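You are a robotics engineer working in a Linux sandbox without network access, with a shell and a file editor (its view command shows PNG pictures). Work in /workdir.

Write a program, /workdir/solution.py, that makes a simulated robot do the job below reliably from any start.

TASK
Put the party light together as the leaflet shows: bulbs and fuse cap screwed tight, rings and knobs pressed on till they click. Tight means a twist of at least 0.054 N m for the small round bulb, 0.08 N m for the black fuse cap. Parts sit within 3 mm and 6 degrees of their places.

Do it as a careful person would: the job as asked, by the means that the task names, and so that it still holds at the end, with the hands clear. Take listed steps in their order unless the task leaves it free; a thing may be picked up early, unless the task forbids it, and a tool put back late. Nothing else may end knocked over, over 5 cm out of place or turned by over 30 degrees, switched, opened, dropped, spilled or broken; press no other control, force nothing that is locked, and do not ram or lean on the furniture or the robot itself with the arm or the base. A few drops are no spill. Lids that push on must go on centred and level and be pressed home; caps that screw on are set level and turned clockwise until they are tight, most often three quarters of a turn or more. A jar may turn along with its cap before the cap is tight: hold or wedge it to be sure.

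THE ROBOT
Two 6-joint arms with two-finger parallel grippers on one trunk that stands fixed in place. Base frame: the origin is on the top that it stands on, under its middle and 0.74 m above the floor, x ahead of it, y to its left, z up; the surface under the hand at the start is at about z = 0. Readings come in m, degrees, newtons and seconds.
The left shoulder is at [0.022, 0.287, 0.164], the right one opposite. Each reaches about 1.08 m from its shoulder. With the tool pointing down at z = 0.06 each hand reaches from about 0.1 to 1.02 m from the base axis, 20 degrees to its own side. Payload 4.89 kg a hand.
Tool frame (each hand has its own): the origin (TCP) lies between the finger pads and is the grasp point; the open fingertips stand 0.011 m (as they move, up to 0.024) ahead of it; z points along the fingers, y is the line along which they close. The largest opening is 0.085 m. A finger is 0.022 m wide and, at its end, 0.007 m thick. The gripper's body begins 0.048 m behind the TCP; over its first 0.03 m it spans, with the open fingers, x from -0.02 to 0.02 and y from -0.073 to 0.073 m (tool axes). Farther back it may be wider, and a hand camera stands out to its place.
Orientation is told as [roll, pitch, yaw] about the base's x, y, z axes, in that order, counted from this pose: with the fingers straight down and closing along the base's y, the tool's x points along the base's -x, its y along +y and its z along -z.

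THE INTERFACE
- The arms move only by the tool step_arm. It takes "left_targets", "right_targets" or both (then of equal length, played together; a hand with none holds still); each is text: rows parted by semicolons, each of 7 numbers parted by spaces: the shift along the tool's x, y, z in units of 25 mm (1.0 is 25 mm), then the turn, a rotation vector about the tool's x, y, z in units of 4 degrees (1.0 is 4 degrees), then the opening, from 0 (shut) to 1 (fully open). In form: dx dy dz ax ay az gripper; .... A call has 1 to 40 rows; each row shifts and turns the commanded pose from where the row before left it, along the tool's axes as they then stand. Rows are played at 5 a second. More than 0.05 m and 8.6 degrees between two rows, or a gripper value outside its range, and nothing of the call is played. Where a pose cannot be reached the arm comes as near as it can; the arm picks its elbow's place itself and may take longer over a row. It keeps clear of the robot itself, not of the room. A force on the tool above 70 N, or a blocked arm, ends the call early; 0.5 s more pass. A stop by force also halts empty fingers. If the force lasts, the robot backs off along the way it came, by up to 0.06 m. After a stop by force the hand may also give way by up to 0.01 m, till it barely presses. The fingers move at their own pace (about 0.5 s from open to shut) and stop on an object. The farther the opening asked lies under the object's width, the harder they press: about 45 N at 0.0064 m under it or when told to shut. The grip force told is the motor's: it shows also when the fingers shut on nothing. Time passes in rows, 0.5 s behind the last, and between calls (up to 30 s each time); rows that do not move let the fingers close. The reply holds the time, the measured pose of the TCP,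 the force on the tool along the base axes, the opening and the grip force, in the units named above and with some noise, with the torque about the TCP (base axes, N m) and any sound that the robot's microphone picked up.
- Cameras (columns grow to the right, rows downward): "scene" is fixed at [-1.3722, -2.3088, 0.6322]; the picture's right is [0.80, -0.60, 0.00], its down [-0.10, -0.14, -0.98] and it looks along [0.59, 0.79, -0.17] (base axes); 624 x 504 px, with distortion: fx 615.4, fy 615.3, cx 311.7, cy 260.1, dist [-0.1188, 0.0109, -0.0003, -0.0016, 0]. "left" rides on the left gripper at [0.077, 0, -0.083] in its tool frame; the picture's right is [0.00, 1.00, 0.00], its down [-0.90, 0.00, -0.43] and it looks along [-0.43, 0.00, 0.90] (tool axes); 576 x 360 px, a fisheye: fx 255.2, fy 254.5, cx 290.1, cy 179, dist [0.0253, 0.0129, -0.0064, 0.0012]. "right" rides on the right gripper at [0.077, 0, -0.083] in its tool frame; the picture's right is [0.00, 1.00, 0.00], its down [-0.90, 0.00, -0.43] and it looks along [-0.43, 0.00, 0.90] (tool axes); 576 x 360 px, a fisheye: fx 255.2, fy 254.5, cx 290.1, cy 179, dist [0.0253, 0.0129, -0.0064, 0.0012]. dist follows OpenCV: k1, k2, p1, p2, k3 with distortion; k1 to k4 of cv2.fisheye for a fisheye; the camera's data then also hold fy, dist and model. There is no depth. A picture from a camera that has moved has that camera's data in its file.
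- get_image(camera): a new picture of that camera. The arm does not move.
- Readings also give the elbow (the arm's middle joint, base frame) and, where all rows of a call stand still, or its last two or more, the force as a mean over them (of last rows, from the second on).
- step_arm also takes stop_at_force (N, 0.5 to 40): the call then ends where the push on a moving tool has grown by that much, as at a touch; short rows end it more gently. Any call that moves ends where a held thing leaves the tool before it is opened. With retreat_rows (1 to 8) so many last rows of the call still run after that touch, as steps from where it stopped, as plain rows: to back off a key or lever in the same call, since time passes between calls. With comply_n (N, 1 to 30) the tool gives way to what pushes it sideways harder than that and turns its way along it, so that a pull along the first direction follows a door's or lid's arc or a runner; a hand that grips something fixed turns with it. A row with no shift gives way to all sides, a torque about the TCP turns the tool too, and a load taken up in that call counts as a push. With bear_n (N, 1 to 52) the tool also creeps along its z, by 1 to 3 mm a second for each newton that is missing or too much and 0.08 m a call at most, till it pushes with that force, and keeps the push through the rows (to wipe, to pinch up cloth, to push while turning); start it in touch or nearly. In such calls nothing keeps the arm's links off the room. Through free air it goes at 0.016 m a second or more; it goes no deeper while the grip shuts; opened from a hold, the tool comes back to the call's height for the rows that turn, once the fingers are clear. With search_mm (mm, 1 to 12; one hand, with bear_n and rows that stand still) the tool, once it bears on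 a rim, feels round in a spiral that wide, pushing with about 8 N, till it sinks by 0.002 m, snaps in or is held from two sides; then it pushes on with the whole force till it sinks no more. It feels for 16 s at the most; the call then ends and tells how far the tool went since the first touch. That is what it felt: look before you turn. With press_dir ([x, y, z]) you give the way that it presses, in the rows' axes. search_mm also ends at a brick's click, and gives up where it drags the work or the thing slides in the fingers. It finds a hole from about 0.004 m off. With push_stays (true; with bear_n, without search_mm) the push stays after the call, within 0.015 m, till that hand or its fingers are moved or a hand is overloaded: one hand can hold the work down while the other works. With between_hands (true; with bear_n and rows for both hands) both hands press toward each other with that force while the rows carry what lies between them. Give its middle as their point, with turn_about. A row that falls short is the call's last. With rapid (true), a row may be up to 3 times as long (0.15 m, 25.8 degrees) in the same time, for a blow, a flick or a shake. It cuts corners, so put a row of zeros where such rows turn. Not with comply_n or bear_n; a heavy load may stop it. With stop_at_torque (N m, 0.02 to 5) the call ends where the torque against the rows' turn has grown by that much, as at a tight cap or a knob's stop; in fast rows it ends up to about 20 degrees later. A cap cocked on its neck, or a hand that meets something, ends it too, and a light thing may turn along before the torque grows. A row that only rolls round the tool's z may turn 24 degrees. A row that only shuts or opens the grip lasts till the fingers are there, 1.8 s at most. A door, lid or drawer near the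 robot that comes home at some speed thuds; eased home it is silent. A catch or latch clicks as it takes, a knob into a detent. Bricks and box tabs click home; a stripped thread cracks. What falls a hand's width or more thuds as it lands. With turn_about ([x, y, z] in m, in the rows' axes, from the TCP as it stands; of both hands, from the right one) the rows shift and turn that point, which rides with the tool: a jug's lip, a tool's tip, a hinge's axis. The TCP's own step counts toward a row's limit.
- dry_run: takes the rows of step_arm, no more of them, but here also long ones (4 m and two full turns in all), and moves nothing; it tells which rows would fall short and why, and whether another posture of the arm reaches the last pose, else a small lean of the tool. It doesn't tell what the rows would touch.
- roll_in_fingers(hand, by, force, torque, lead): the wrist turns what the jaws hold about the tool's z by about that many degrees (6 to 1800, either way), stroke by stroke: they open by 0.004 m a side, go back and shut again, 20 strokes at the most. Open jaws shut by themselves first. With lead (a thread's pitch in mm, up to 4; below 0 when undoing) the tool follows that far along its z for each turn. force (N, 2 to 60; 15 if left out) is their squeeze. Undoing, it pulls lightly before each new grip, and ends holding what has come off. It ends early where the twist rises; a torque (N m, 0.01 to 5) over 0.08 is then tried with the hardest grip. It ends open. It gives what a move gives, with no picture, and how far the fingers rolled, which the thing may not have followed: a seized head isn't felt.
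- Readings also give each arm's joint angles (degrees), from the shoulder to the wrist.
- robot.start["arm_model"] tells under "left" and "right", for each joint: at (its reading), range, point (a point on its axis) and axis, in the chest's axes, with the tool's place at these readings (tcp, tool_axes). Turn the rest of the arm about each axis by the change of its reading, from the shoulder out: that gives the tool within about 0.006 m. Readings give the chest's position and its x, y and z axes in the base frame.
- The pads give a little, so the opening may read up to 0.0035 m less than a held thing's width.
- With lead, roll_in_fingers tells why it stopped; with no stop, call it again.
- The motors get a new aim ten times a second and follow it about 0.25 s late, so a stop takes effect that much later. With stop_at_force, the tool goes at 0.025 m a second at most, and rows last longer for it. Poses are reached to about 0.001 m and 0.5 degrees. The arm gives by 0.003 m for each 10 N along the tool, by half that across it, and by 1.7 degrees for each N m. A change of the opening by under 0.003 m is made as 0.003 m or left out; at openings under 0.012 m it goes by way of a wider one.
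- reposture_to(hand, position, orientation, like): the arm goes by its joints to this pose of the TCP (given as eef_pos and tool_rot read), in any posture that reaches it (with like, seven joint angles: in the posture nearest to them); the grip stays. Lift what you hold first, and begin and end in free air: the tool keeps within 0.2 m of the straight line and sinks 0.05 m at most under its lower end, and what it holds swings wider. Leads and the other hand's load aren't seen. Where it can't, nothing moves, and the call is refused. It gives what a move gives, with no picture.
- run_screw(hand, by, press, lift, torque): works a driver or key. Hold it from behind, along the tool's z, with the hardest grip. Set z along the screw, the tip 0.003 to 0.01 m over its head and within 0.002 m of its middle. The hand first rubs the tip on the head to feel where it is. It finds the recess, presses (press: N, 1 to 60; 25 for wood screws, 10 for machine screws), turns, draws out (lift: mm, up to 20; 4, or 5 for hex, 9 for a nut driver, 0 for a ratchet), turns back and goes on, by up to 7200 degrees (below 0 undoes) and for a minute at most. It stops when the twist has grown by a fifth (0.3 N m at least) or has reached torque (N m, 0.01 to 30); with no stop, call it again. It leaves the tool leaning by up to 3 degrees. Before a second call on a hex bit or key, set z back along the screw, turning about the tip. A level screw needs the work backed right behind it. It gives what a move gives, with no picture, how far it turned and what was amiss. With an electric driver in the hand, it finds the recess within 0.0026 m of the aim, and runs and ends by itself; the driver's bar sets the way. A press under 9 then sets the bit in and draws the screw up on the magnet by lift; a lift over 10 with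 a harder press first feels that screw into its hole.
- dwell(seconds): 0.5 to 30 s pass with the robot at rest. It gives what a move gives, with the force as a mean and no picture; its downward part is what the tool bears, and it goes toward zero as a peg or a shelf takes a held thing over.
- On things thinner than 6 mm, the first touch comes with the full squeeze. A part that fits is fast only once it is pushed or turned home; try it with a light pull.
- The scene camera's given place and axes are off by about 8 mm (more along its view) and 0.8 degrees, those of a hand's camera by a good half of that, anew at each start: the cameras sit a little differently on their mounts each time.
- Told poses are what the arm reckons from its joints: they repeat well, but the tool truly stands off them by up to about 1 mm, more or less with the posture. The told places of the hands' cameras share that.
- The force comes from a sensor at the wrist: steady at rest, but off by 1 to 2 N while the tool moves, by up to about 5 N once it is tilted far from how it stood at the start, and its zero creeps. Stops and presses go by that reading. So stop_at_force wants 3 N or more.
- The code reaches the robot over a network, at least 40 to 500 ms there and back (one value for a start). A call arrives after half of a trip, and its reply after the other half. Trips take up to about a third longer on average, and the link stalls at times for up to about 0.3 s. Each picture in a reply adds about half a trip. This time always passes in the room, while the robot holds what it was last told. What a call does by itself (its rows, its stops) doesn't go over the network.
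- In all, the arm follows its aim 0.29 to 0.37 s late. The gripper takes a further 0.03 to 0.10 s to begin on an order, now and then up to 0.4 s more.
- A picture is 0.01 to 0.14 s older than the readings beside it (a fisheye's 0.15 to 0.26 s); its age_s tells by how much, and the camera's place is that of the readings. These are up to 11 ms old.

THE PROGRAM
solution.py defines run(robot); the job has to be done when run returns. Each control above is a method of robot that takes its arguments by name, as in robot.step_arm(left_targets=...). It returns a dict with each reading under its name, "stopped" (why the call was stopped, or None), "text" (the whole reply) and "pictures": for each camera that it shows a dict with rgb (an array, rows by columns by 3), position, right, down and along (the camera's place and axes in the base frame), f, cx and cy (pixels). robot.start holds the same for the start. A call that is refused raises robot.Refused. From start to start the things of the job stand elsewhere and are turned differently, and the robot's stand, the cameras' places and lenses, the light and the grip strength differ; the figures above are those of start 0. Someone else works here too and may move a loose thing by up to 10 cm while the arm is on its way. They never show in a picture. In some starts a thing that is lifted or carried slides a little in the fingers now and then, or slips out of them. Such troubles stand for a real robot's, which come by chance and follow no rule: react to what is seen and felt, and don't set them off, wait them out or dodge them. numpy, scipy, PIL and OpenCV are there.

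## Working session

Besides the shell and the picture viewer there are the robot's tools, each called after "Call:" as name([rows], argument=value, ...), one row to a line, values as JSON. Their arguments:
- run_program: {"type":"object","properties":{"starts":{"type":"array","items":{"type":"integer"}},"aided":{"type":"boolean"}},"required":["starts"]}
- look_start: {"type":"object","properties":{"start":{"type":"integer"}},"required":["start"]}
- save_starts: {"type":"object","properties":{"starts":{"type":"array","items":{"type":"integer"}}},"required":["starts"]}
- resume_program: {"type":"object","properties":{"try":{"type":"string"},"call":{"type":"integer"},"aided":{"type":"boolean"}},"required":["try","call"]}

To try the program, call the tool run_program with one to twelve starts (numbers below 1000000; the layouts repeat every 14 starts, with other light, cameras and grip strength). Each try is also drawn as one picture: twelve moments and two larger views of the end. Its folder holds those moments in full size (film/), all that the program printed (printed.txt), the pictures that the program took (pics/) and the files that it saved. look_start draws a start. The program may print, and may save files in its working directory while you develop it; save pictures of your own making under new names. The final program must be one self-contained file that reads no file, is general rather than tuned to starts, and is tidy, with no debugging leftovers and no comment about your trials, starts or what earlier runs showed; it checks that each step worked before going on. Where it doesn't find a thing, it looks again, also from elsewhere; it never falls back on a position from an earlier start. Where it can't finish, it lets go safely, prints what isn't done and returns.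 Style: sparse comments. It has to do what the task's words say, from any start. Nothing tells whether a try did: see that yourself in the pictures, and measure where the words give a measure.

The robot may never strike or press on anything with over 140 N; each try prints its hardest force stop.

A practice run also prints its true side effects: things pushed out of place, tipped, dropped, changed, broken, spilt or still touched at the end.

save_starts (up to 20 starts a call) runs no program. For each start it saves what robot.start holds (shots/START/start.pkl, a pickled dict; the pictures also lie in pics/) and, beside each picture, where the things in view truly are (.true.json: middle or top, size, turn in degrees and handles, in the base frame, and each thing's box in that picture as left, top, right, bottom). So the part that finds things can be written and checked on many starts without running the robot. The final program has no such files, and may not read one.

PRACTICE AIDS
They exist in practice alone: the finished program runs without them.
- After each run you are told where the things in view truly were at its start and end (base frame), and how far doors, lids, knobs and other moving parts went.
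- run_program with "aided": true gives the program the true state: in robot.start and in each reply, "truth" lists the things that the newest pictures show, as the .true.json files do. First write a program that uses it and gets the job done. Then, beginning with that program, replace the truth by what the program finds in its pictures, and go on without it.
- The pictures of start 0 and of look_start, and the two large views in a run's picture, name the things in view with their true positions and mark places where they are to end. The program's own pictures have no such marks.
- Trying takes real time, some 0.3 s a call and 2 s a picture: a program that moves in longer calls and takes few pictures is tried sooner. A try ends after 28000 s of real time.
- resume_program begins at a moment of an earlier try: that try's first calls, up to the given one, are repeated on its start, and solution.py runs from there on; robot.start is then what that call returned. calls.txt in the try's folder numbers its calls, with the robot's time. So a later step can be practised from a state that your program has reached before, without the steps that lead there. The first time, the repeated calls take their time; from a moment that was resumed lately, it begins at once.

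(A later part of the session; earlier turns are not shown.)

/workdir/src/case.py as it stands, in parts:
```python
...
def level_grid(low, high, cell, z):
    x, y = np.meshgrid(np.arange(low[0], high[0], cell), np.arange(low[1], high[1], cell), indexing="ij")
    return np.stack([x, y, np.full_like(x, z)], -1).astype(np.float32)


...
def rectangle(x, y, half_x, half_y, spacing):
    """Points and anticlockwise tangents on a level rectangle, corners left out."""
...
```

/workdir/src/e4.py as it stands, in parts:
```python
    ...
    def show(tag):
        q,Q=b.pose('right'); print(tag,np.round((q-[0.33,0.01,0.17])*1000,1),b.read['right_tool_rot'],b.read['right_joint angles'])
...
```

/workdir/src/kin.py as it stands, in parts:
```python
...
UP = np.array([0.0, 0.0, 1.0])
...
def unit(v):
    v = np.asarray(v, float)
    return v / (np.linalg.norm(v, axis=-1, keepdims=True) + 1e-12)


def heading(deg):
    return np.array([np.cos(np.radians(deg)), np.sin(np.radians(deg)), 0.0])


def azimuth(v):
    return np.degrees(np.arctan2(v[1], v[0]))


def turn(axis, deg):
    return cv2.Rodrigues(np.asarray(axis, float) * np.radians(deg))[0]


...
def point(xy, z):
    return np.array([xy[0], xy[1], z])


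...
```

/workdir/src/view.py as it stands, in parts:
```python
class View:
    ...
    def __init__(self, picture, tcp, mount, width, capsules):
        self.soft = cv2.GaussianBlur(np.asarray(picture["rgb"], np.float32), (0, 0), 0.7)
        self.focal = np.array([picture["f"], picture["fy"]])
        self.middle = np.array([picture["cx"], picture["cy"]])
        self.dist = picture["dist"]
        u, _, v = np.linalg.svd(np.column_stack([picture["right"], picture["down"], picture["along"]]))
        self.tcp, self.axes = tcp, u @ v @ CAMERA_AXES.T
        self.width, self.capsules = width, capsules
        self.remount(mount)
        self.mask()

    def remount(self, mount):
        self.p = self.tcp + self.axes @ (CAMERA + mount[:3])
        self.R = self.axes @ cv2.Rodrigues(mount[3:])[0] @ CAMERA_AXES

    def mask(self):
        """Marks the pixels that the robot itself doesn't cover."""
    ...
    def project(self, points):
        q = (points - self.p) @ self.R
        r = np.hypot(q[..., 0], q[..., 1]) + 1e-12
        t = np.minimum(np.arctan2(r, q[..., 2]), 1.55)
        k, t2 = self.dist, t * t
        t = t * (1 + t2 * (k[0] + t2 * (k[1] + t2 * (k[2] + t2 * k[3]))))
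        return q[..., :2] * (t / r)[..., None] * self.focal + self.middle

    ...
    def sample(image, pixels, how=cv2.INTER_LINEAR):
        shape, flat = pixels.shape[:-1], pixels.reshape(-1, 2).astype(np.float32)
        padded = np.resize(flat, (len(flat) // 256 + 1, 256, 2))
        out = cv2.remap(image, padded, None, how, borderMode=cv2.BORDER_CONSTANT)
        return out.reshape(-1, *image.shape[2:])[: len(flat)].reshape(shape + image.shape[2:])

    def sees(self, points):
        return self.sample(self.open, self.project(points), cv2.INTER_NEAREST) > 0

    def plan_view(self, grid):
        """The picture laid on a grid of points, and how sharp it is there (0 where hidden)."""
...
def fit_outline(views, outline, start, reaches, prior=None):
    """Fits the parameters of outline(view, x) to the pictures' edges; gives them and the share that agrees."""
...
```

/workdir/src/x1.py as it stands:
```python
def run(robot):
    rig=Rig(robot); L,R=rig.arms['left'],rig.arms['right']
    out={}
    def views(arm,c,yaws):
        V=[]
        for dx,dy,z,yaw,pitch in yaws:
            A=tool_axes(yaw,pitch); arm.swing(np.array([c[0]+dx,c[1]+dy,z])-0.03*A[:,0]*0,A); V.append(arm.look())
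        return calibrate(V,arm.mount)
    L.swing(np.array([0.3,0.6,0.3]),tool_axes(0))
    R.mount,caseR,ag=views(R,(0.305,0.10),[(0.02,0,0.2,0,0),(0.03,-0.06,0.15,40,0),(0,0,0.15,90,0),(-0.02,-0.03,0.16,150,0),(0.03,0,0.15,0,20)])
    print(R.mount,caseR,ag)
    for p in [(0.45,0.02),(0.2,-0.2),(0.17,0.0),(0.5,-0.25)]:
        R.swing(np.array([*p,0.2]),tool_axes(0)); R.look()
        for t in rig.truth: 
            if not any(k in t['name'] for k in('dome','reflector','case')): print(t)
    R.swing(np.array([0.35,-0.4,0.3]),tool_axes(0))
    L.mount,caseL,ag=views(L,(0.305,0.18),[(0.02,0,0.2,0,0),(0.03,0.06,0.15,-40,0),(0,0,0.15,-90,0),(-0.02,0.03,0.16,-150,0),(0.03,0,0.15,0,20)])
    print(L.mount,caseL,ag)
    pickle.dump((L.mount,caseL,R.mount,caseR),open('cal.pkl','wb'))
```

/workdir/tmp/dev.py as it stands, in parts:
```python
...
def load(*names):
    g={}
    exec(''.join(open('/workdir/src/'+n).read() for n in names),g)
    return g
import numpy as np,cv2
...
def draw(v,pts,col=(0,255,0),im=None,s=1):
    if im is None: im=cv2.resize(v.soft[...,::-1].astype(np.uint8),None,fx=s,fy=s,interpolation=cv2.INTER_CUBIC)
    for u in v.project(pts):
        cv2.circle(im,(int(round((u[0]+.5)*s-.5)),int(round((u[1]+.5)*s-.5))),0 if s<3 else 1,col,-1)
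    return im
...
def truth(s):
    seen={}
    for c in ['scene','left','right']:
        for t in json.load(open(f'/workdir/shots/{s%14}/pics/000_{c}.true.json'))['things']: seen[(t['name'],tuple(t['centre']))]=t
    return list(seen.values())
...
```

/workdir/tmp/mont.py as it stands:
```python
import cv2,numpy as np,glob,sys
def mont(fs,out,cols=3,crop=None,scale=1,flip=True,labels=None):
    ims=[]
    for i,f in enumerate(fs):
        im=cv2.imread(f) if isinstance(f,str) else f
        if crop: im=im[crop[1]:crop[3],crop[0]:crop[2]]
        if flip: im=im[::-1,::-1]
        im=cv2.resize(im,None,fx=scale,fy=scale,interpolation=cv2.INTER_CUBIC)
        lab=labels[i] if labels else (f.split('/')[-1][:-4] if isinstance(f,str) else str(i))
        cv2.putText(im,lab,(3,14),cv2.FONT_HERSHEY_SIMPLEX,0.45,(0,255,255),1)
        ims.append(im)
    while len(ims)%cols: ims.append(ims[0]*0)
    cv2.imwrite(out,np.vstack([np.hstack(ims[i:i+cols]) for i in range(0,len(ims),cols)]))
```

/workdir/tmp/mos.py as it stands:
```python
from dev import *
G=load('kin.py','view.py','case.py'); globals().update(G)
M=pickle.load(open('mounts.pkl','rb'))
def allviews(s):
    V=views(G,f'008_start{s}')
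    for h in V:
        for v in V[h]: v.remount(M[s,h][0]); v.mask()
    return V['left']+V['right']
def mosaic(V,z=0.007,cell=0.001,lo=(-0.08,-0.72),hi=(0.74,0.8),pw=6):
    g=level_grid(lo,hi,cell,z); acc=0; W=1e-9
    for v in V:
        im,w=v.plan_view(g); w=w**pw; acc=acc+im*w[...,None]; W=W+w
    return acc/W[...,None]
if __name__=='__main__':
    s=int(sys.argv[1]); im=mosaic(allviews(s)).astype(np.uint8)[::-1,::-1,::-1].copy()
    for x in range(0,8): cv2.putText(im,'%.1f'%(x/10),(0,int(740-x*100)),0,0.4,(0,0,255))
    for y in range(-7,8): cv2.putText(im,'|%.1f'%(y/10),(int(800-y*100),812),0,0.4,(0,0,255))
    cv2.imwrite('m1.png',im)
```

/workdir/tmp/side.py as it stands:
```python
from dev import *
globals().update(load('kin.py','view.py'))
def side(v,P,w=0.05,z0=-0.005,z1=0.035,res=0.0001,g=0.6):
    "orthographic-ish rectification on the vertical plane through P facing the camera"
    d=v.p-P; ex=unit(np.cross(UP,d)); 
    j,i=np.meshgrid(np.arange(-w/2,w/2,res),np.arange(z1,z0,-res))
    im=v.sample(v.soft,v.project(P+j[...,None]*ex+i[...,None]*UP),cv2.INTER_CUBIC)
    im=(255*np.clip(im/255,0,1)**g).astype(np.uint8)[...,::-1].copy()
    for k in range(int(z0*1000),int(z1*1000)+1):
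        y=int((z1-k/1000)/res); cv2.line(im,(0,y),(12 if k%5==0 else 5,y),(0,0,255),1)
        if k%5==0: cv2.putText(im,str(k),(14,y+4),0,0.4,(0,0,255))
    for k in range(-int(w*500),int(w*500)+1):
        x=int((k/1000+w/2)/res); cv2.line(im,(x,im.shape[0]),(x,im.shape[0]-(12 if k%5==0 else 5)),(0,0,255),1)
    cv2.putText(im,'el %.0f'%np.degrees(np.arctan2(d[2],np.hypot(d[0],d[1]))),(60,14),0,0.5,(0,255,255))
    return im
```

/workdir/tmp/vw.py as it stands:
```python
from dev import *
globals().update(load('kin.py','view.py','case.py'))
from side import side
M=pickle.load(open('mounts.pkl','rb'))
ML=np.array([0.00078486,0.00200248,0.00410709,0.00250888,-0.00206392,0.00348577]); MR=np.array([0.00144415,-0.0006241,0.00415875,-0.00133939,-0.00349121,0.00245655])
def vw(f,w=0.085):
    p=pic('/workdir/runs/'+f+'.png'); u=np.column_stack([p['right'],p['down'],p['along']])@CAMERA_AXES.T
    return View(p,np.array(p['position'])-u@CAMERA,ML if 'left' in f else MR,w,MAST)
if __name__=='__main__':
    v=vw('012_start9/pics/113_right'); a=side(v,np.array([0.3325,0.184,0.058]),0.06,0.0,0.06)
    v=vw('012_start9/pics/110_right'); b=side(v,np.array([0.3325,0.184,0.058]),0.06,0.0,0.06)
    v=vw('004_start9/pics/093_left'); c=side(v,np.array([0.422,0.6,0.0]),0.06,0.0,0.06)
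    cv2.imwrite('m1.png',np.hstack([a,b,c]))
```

View /workdir/tmp/m1.png

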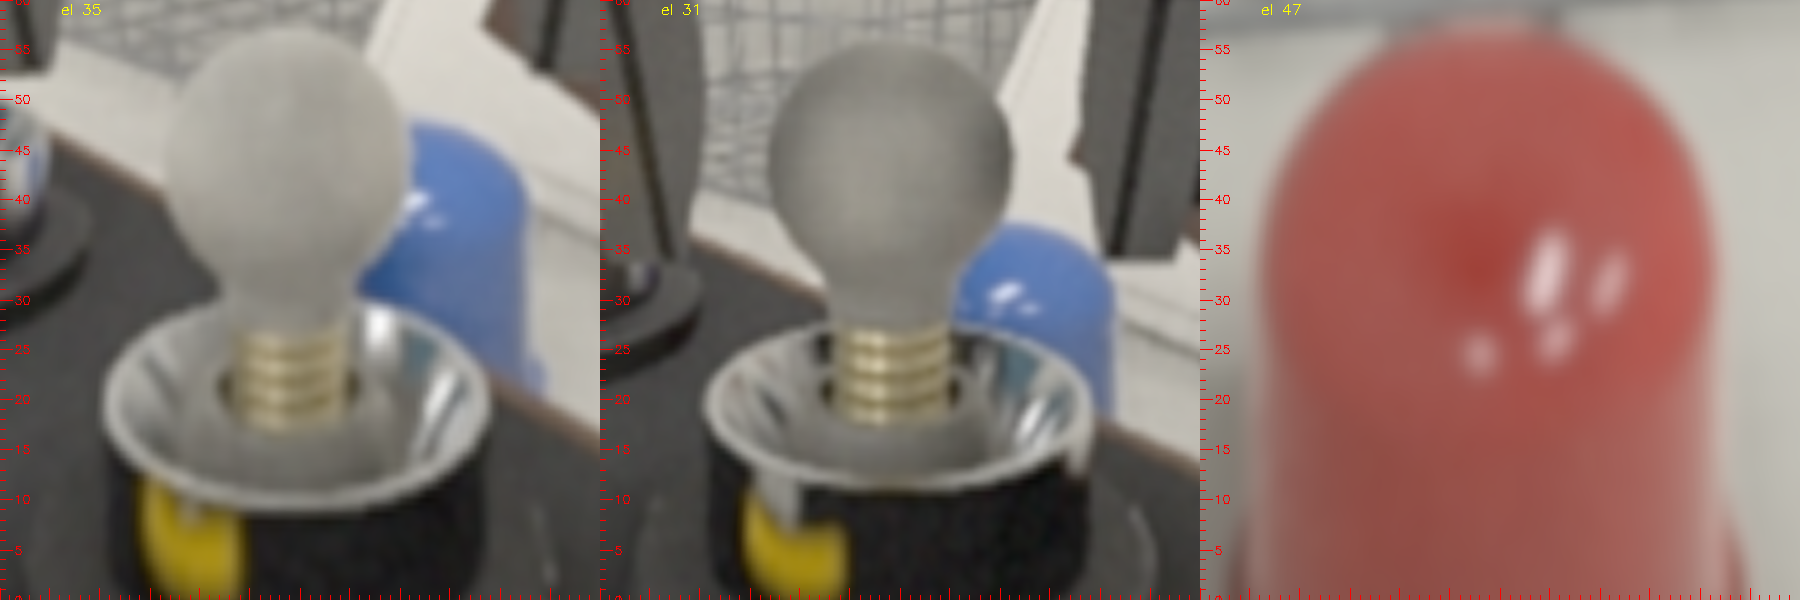

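```bash
cd /workdir/tmp && cat > det.py <<'EOF'
from mos import *
import time
def blend(views, grid):
    colour, swirl, total = 0, 0, 1e-9
    for view in views:
        rgb, sharp = view.plan_view(grid)
        weight = cv2.erode(sharp, np.ones((3, 3))) ** 5
        shade = np.log(rgb.mean(-1) + 10)
        slope = cv2.Sobel(shade, -1, 0, 1) / 8 + 1j * cv2.Sobel(shade, -1, 1, 0) / 8
        swirl = swirl + weight * slope**2 / (np.abs(slope) ** 2 + 0.015**2)
        px=view.soft[view.open>0]; px=px[px.mean(1)>np.percentile(px.mean(1),50)]
        white=np.median(px,0)
        colour = colour + weight[..., None] * rgb/white
        total = total + weight
    return colour / total[..., None], swirl / total, total
def roundness(swirl, r):
    n=int(r)+3
    i,j=np.mgrid[-n:n+1,-n:n+1]; z=i+1j*j
    k=np.exp(-0.5*((np.abs(z)-r)/0.6)**2); k=k/k.sum()*np.exp(2j*np.angle(z))
    f=lambda a,b: cv2.filter2D(a.astype(np.float32),-1,b.astype(np.float32))
    return f(swirl.real,k.real)+f(swirl.imag,k.imag)
if __name__=='__main__':
    s=int(sys.argv[1]); V=allviews(s); cell=0.0015
    t=time.time()
    g=level_grid((-0.08,-0.72),(0.74,0.8),cell,0.013)
    col,sw,tot=blend(V,g); print(time.time()-t)
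    a=np.clip(col*200,0,255).astype(np.uint8)[...,::-1]
    b=np.clip(np.stack([roundness(sw,r/cell) for r in (0.0123,0.019,0.0295)],-1),0,1)**2*255
    cv2.imwrite('m1.png',np.vstack([a[::-1,::-1],b.astype(np.uint8)[::-1,::-1]]))
EOF
python3 det.py 9
```

```text
2.650524854660034
```

View /workdir/tmp/m1.png

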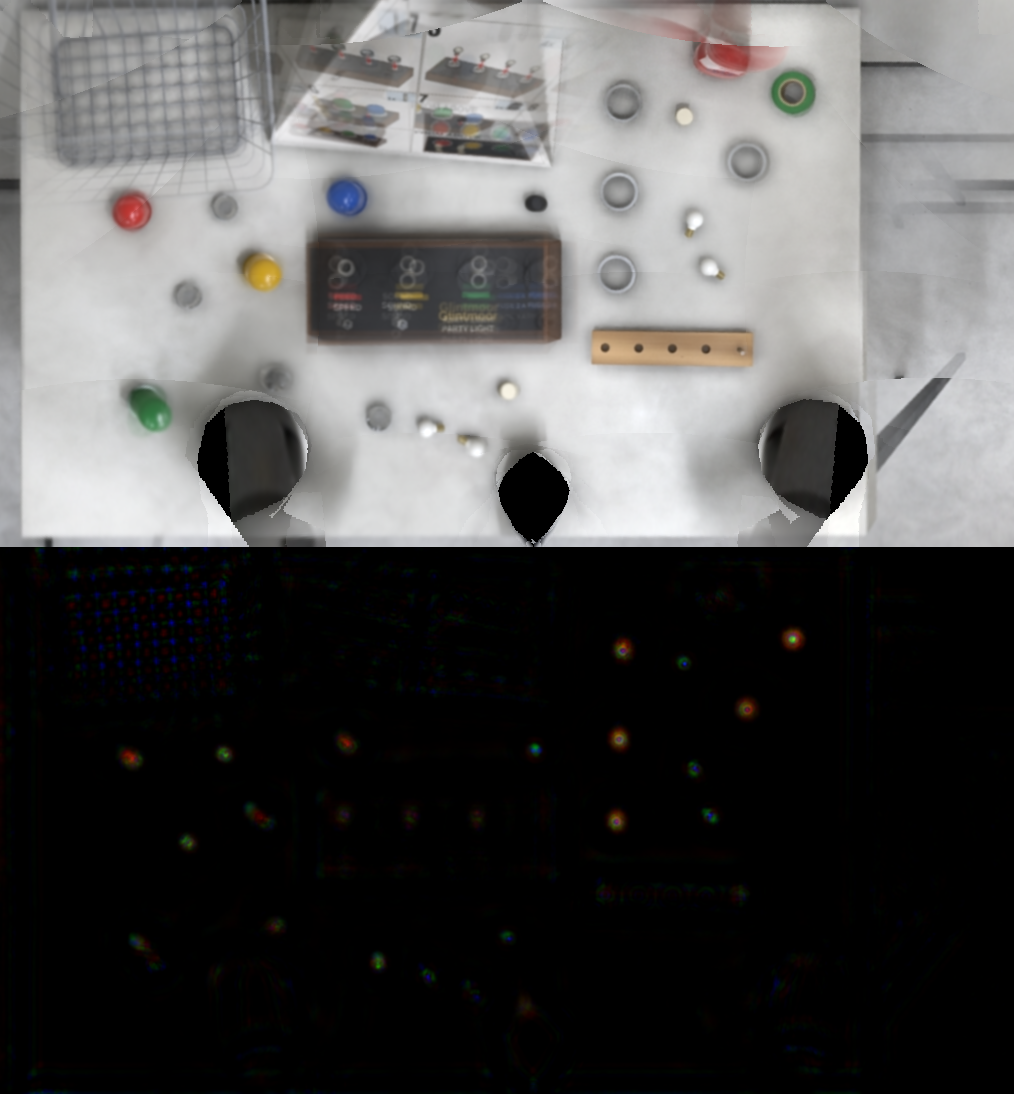

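```bash
cd /workdir && cat > src/parts.py <<'EOF'


@dataclass(frozen=True)
class Shape:
    """A round part in its own frame, z along its axis: from the underside's middle, a bulb from its globe's."""

    radius: float
    top: float
    rims: tuple = ()  # circles seen from above: radius, height
    feet: tuple = ()  # circles of which the near half is seen
    wall: tuple = ()  # radius, from, to
    ball: tuple = ()  # radius, half height, middle, lowest height that shows


SHAPES = {
    "reflector": Shape(0.019, 0.014, ((0.019, 0.014),), ((0.0185, 0.0),), (0.0185, 0.002, 0.011)),
    "bulb": Shape(0.0122, 0.012, (), ((0.005, -0.0285),), (0.0057, -0.027, -0.016), (0.0122, 0.012, 0.0, -0.007)),
    "dome": Shape(0.0232, 0.052, (), ((0.026, 0.001),), (0.0232, 0.014, 0.032), (0.0232, 0.019, 0.033, 0.033)),
    "ring": Shape(0.0296, 0.013, ((0.0296, 0.013), (0.0245, 0.013)), ((0.0296, 0.0),), (0.0296, 0.002, 0.011)),
    "fuse": Shape(0.0031, 0.032, ((0.0031, 0.032),), (), (0.0031, 0.018, 0.031)),
    "cap": Shape(0.0124, 0.023, ((0.0122, 0.0225),), ((0.0124, 0.0),), (0.0124, 0.002, 0.02)),
    "knob": Shape(0.0125, 0.0175, ((0.0122, 0.017),), ((0.0125, 0.0),), (0.0125, 0.002, 0.015)),
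}
BULB_LEAN, FUSE_FOOT = 77.0, 0.005
AROUND = np.array([heading(a) for a in np.arange(0, 360, 7.5)])


@dataclass(eq=False)
class Part:
    kind: str
    p: np.ndarray
    R: np.ndarray
    colour: str = None
    score: float = 0.0

    @property
    def shape(self):
        return SHAPES[self.kind]

    @property
    def name(self):
        return f"{self.colour} {self.kind}" if self.colour else self.kind

    def outline(self, eye):
        """Points and tangents of the edges seen from eye, and which of them show."""
        shape, c = self.shape, (eye - self.p) @ self.R
        along = np.cross(UP, AROUND)
        pieces = [(r * AROUND + z * UP, along, np.full(len(AROUND), c[2] > z)) for r, z in shape.rims]
        pieces += [(r * AROUND + z * UP, along, AROUND @ c > r + 0.02) for r, z in shape.feet]
        r, low, high = shape.wall
        off = max(np.hypot(c[0], c[1]), r)
        for side in (-1, 1):
            line = r * heading(azimuth(c) + side * np.degrees(np.arccos(r / off))) + np.outer(np.linspace(low, high, 6), UP)
            pieces.append((line, np.tile(side * UP, (6, 1)), np.full(6, off > 0.3 * abs(c[2]) + r)))
        if shape.ball:
            r, half, z, lowest = shape.ball
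            size = np.array([r, r, half])
            d = (c - z * UP) / size
            u = unit(np.cross(d, [0.0, 1.0, 0.01]))
            basis = np.array([u, np.cross(unit(d), u), unit(d)])
            limb = (np.sqrt(1 - 1 / (d @ d)) * AROUND @ basis + d / (d @ d)) * size + z * UP
            pieces.append((limb, unit(along @ basis * size), limb[:, 2] > lowest))
        points, tangents, shown = (np.concatenate(column) for column in zip(*pieces))
        return self.p + points @ self.R.T, tangents @ self.R.T, shown

    def fitted(self, views, moves, reaches, prior):
        """This part, shifted and turned along the given twists till it matches the pictures."""
        def moved(x):
            twist = x @ moves
            return replace(self, p=self.p + twist[:3], R=cv2.Rodrigues(twist[3:])[0] @ self.R)

        def outline(view, x):
            points, tangents, shown = moved(x).outline(view.p)
            return points, tangents, np.zeros(len(shown)), shown

        x, score = fit_outline(views, outline, np.zeros(len(moves)), reaches, prior)
        return replace(moved(x), score=score)

    def on_table(self, views, reaches=(4, 2)):
        moves = np.eye(6)[[0, 1, 5] if self.kind == "bulb" else [0, 1]]
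        return self.fitted(views, moves, reaches, np.array([0.01, 0.01, 0.3][: len(moves)]))


def lying_bulb(xy, toward):
    """A bulb with its globe at xy, its thread pointing along the azimuth toward."""
    return Part("bulb", point(xy, 0.0121), turn(UP, toward + 180) @ turn([0, 1, 0], BULB_LEAN))


def blend(views, grid):
    """White-balanced colours on the grid, and the direction of their edges as a doubled angle."""
    colour, swirl, total = 0, 0, 1e-12
    for view in views:
        rgb, sharp = view.plan_view(grid)
        weight = cv2.erode(sharp, np.ones((3, 3))) ** 5
        shade = np.log(rgb.mean(-1) + 10)
        slope = (cv2.Sobel(shade, -1, 0, 1) + 1j * cv2.Sobel(shade, -1, 1, 0)) / 8
        swirl = swirl + weight * slope**2 / (np.abs(slope) ** 2 + 0.015**2)
        colour = colour + weight[..., None] * rgb / view.white
        total = total + weight
    return (colour / total[..., None]).astype(np.float32), (swirl / total).astype(np.complex64)


def roundness(swirl, radius):
    n = int(radius) + 3
    rows, columns = np.mgrid[-n: n + 1, -n: n + 1]
    ring = np.exp(-0.5 * ((np.hypot(rows, columns) - radius) / 0.6) ** 2)
    kernel = (ring / ring.sum() * np.exp(2j * np.arctan2(columns, rows))).astype(np.complex64)
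    return cv2.filter2D(swirl.real, -1, kernel.real) + cv2.filter2D(swirl.imag, -1, kernel.imag)


def best_views(views, p, count):
    def merit(view):
        sight = view.p - p
        return view.sees(p + 0.025 * AROUND[::6]).mean() * sight[2] ** 2 / np.linalg.norm(sight) ** 3

    return [view for view in sorted(views, key=merit, reverse=True)[:count] if view.sees(p[None])[0]]


def tint(views, points):
    """White-balanced colours of points, from the first view that sees each; NaN where none does."""
    colours = np.full(points.shape, np.nan, np.float32)
    for view in reversed(views):
        seen = view.sees(points)
        colours[seen] = view.sample(view.soft, view.project(points))[seen] / view.white
    return colours
EOF
python3 - <<'EOF'
s=open('/workdir/src/kin.py').read()
if 'dataclass' not in s:
    s="from dataclasses import dataclass, replace\n\n"+s
    open('/workdir/src/kin.py','w').write(s)
s=open('/workdir/src/view.py').read()
s=s.replace('''        self.mask()

    def remount''','''        self.mask()
        pixels = self.soft[::4, ::4][self.open[::4, ::4] > 0]
        self.white = np.median(pixels[pixels.sum(1) >= np.percentile(pixels.sum(1), 60)], 0)

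    def remount''')
open('/workdir/src/view.py','w').write(s)
EOF
cd tmp; sed -i "s/G=load('kin.py','view.py','case.py')/G=load('kin.py','view.py','case.py','parts.py')/" mos.py
sed -i "s/    g={}/    g={'__name__':'__main__'}/" dev.py
cat > det.py <<'EOF'
from mos import *
import time
np.set_printoptions(precision=2,suppress=True,linewidth=200)
s=int(sys.argv[1]); V=allviews(s); cell=0.0015
g=level_grid((-0.08,-0.72),(0.74,0.8),cell,0.013)
col,sw=blend(V,g)
rr=np.stack([roundness(sw,r/cell) for r in (0.0123,0.019,0.027)],-1)
r=cv2.GaussianBlur(rr.max(-1),(0,0),0.7)
pk=np.argwhere((r==cv2.dilate(r,np.ones((21,21))))&(r>0.25))
T=truth(s)
for i,j in sorted(pk,key=lambda q:-r[q[0],q[1]])[:45]:
    p=g[i,j].astype(float); vs=best_views(V,p,2)
    if not vs: continue
    t=[t['name'] for t in T if np.linalg.norm(np.array(t['centre'][:2])-p[:2])<0.02]
    c=np.nanmedian(tint(vs,p+0.006*AROUND),0); out=tint(vs,point(p,0)+0.042*AROUND); o=np.nanmedian(out,0)
    rough=np.nanmean(np.abs(np.diff(out.mean(1))))/o.mean()
    sc=[Part(k,point(p,0),np.eye(3)).on_table(vs[:1]).score for k in ('ring','reflector','knob','cap','dome')]
    print('%.3f %.3f'%(p[0],p[1]),rr[i,j],'c',c/o,'o',o,'%.3f'%rough,np.array(sc),t)
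EOF
python3 det.py 9
```

```text
0.601 -0.390 [0.41 0.92 0.33] c [0.66 0.66 0.67] o [0.9  0.9  0.89] 0.016 [0.35 0.69 0.62 0.6  0.45] []
0.565 -0.227 [0.84 0.38 0.3 ] c [1.14 1.12 1.04] o [0.96 0.95 0.95] 0.010 [0.12 0.37 0.77 0.87 0.16] []
0.454 -0.127 [0.51 0.52 0.77] c [0.89 0.9  0.89] o [0.99 1.   1.  ] 0.008 [0.83 0.45 0.53 0.46 0.58] ['chrome dome ring']
0.337 -0.266 [0.78 0.29 0.37] c [1.22 1.22 1.23] o [0.97 0.97 0.97] 0.006 [0.21 0.44 0.52 0.49 0.14] ['small round bulb']
0.329 -0.126 [0.56 0.41 0.7 ] c [0.87 0.87 0.87] o [0.85 0.85 0.84] 0.013 [0.77 0.6  0.37 0.31 0.65] ['chrome dome ring']
0.439 -0.003 [0.34 0.71 0.17] c [0.27 0.27 0.28] o [1. 1. 1.] 0.023 [0.12 0.39 0.71 0.88 0.17] []
0.655 0.517 [ 0.74 -0.05 -0.04] c [1.16 1.17 1.16] o [0.73 0.73 0.72] 0.062 [0.16 0.32 0.7  0.68 0.13] []
0.427 0.462 [0.32 0.72 0.54] c [0.66 0.66 0.67] o [0.98 0.98 0.98] 0.006 [0.16 0.92 0.35 0.22 0.22] ['lamp reflector']
0.586 -0.137 [0.51 0.34 0.7 ] c [0.88 0.87 0.86] o [0.86 0.86 0.86] 0.010 [0.87 0.52 0.49 0.44 0.98] ['chrome dome ring']
0.498 -0.322 [0.38 0.33 0.71] c [0.82 0.82 0.82] o [0.86 0.86 0.85] 0.016 [0.78 0.54 0.39 0.28 0.51] []
0.111 0.233 [0.07 0.71 0.4 ] c [0.67 0.67 0.68] o [1.01 1.02 1.02] 0.008 [0.36 0.63 0.29 0.31 0.46] ['lamp reflector']
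0.627 0.543 [ 0.71 -0.03 -0.13] c [1.19 1.18 1.17] o [0.71 0.7  0.7 ] 0.080 [0.17 0.44 0.56 0.51 0.22] []
0.445 0.282 [0.17 0.31 0.68] c [0.31 0.54 1.1 ] o [0.83 0.83 0.83] 0.020 [0.33 0.34 0.26 0.16 1.  ] ['blue lamp dome']
0.407 -0.242 [0.71 0.29 0.4 ] c [1.15 1.16 1.17] o [0.99 0.99 0.99] 0.006 [0.18 0.48 0.55 0.58 0.23] []
0.421 0.604 [0.15 0.4  0.66] c [1.06 0.34 0.34] o [0.93 0.92 0.91] 0.015 [0.45 0.37 0.27 0.34 1.  ] ['red lamp dome']
0.598 0.541 [ 0.67 -0.09 -0.14] c [1.2  1.2  1.18] o [0.69 0.69 0.7 ] 0.068 [0.13 0.34 0.5  0.57 0.12] []
0.094 0.157 [0.68 0.01 0.3 ] c [1.16 1.17 1.18] o [1.03 1.03 1.03] 0.010 [0.15 0.29 0.65 0.53 0.23] ['small round bulb']
0.628 0.516 [ 0.66 -0.15 -0.1 ] c [1.24 1.23 1.22] o [0.68 0.68 0.68] 0.072 [0.17 0.38 0.48 0.53 0.15] []
0.623 0.570 [ 0.67 -0.06 -0.15] c [1.13 1.11 1.11] o [0.71 0.72 0.71] 0.069 [0.16 0.33 0.58 0.59 0.15] []
0.153 0.036 [0.65 0.27 0.23] c [1.17 1.15 1.07] o [1.05 1.05 1.05] 0.009 [0.13 0.36 0.82 0.69 0.16] []
0.685 0.465 [0.64 0.02 0.07] c [1.04 1.04 1.02] o [0.63 0.63 0.63] 0.071 [0.18 0.28 0.54 0.57 0.3 ] []
0.594 0.594 [ 0.63 -0.06 -0.2 ] c [1.16 1.15 1.14] o [0.65 0.66 0.65] 0.077 [0.15 0.25 0.67 0.57 0.2 ] []
0.571 0.539 [ 0.63 -0.05 -0.1 ] c [1.2  1.19 1.17] o [0.68 0.68 0.68] 0.060 [0.15 0.27 0.47 0.41 0.11] []
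0.706 0.550 [ 0.62  0.25 -0.04] c [1.15 1.14 1.13] o [0.71 0.71 0.72] 0.067 [0.26 0.37 0.43 0.59 0.13] []
0.294 0.516 [0.32 0.61 0.5 ] c [0.64 0.64 0.64] o [0.98 0.99 0.99] 0.007 [0.21 0.58 0.42 0.46 0.24] ['lamp reflector']
0.660 0.465 [ 0.62 -0.13  0.03] c [1.13 1.12 1.1 ] o [0.62 0.62 0.63] 0.100 [0.24 0.24 0.46 0.5  0.26] []
0.622 0.597 [ 0.62 -0.13 -0.11] c [1.01 1.   0.98] o [0.72 0.72 0.72] 0.071 [0.11 0.25 0.49 0.4  0.27] []
0.601 0.513 [ 0.62 -0.14 -0.12] c [1.19 1.18 1.17] o [0.7 0.7 0.7] 0.057 [0.13 0.28 0.58 0.6  0.16] []
0.670 0.628 [ 0.6   0.06 -0.09] c [1.16 1.16 1.14] o [0.69 0.7  0.7 ] 0.058 [0.19 0.43 0.59 0.42 0.28] []
0.685 0.493 [ 0.59 -0.18 -0.13] c [1.09 1.09 1.08] o [0.69 0.68 0.68] 0.077 [0.13 0.23 0.44 0.48 0.28] []
0.676 0.548 [ 0.59  0.04 -0.08] c [1.13 1.13 1.12] o [0.76 0.76 0.76] 0.062 [0.21 0.49 0.52 0.45 0.21] []
0.646 0.600 [ 0.58 -0.09 -0.04] c [1.11 1.11 1.1 ] o [0.74 0.74 0.75] 0.062 [0.19 0.32 0.51 0.36 0.27] []
0.674 0.573 [ 0.59  0.15 -0.12] c [1.09 1.09 1.09] o [0.74 0.74 0.74] 0.058 [0.23 0.42 0.56 0.4  0.21] []
0.587 0.675 [ 0.58 -0.1  -0.07] c [1.13 1.13 1.12] o [0.64 0.64 0.64] 0.060 [0.17 0.3  0.47 0.5  0.38] []
0.641 0.627 [ 0.58 -0.   -0.02] c [1.17 1.16 1.15] o [0.71 0.71 0.72] 0.049 [0.19 0.36 0.66 0.52 0.35] []
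0.595 0.567 [ 0.56 -0.09 -0.14] c [1.17 1.17 1.17] o [0.69 0.69 0.69] 0.076 [0.17 0.32 0.48 0.52 0.19] []
0.672 0.601 [ 0.57  0.12 -0.14] c [1.04 1.03 1.02] o [0.73 0.73 0.74] 0.051 [0.2  0.38 0.61 0.36 0.14] []
0.590 0.648 [ 0.57 -0.03 -0.13] c [1.14 1.12 1.11] o [0.64 0.64 0.64] 0.074 [0.13 0.26 0.42 0.33 0.24] []
0.567 0.594 [ 0.56 -0.08 -0.14] c [1.17 1.17 1.16] o [0.64 0.64 0.64] 0.076 [0.13 0.28 0.48 0.53 0.15] []
0.592 0.623 [ 0.58 -0.01 -0.1 ] c [1.06 1.05 1.02] o [0.67 0.67 0.67] 0.073 [0.18 0.34 0.4  0.4  0.22] []
0.640 0.654 [ 0.57  0.04 -0.09] c [1.09 1.09 1.07] o [0.69 0.7  0.7 ] 0.059 [0.18 0.3  0.58 0.5  0.25] []
0.701 0.606 [0.57 0.09 0.01] c [1.09 1.09 1.07] o [0.69 0.69 0.7 ] 0.062 [0.23 0.27 0.39 0.36 0.23] []
0.572 0.512 [ 0.56 -0.01 -0.09] c [1.15 1.14 1.12] o [0.69 0.69 0.69] 0.058 [0.18 0.3  0.51 0.5  0.16] []
0.654 0.544 [ 0.58 -0.09 -0.1 ] c [1.19 1.18 1.17] o [0.76 0.77 0.78] 0.053 [0.22 0.31 0.66 0.46 0.26] []
0.682 0.519 [ 0.58 -0.11 -0.11] c [1.18 1.17 1.16] o [0.72 0.73 0.74] 0.056 [0.29 0.38 0.73 0.54 0.26] []
```

```bash
cd /workdir/tmp && sed -i "s/load('kin.py','view.py','case.py')/load('kin.py','view.py','case.py','parts.py')/" vw.py && cat > t.py <<'EOF'
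from vw import *
import mos
np.set_printoptions(precision=2,suppress=True,linewidth=200)
V=[vw('004_start9/pics/059_right'),vw('004_start9/pics/063_right'),vw('011_start9/pics/101_right',0.024),vw('015_start9/pics/154_right',0.059)]
def ol(v,x):
    R=turn(UP,x[3]*1000); p,t=rectangle(0,0,0.1225,0.026,0.006); p=p*[x[4]/0.1225,x[5]/0.026,1]
    P=[p];T=[t]
    for k in range(4):
        P.append(x[6]*AROUND[::3]+[x[7]+k*x[8],0,0]); T.append(np.cross(UP,AROUND[::3]))
    P=np.vstack(P);T=np.vstack(T)
    return x[:3]+P@R.T,T@R.T,np.ones(len(P)),np.ones(len(P),bool)
x,a=fit_outline(V,ol,[0.217,-0.207,0.02,-0.091,0.1225,0.026,0.0065,-0.102,0.051],(6,4,2,1.5)); print(x*1000,a)
f=Part('fuse',np.array([0.216,-0.309,0.005]),np.eye(3)).fitted(V[:3],np.eye(6)[:3],(3,2),np.ones(3)); print(f.p*1000,f.score,(f.p-x[:3])@turn(UP,x[3]*1000)*1000)
ims=[draw(v,np.vstack([ol(v,x)[0],f.outline(v.p)[0]]),s=2) for v in V]
mont(ims,'m1.png',cols=2,flip=False,crop=(200,0,1000,560))
EOF
python3 t.py
```

```text
Traceback (most recent call last):
  File "/workdir/tmp/t.py", line 2, in <module>
    import mos
  File "/workdir/tmp/mos.py", line 15, in <module>
    s=int(sys.argv[1]); im=mosaic(allviews(s)).astype(np.uint8)[::-1,::-1,::-1].copy()
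          ~~~~~~~~^^^
IndexError: list index out of range
```

View /workdir/tmp/m1.png

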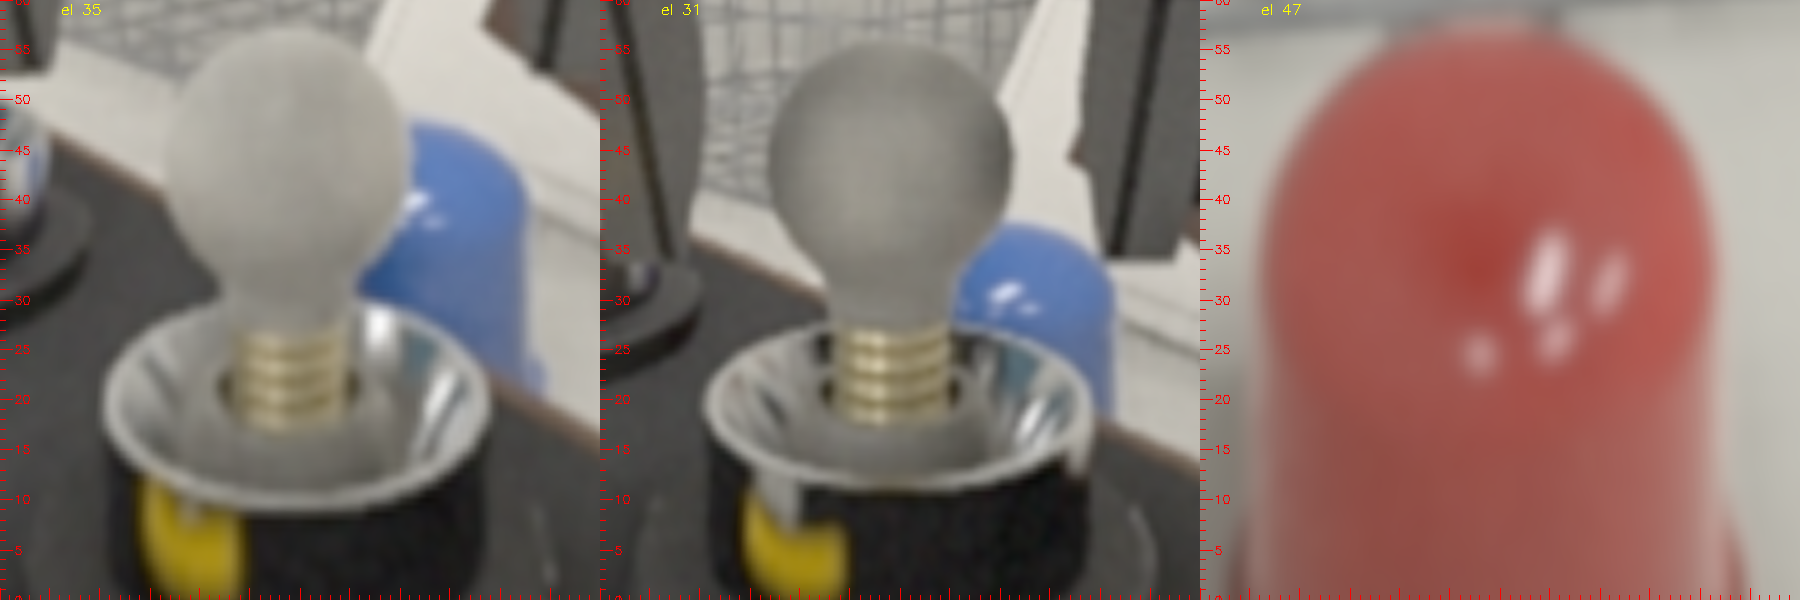

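```bash
cd /workdir/tmp && sed -i "s/    return g$/    g.pop('__name__'); return g/" dev.py && sed -i '/^import mos/d' t.py && python3 t.py
```

```text
[ 217.51 -207.45   16.53  -90.68  119.99   25.01    6.57  -99.85   49.97] 0.7236070472775524
[ 216.4  -307.33    4.52] 0.7809983208065941 [ 99.88   0.08 -12.01]
```

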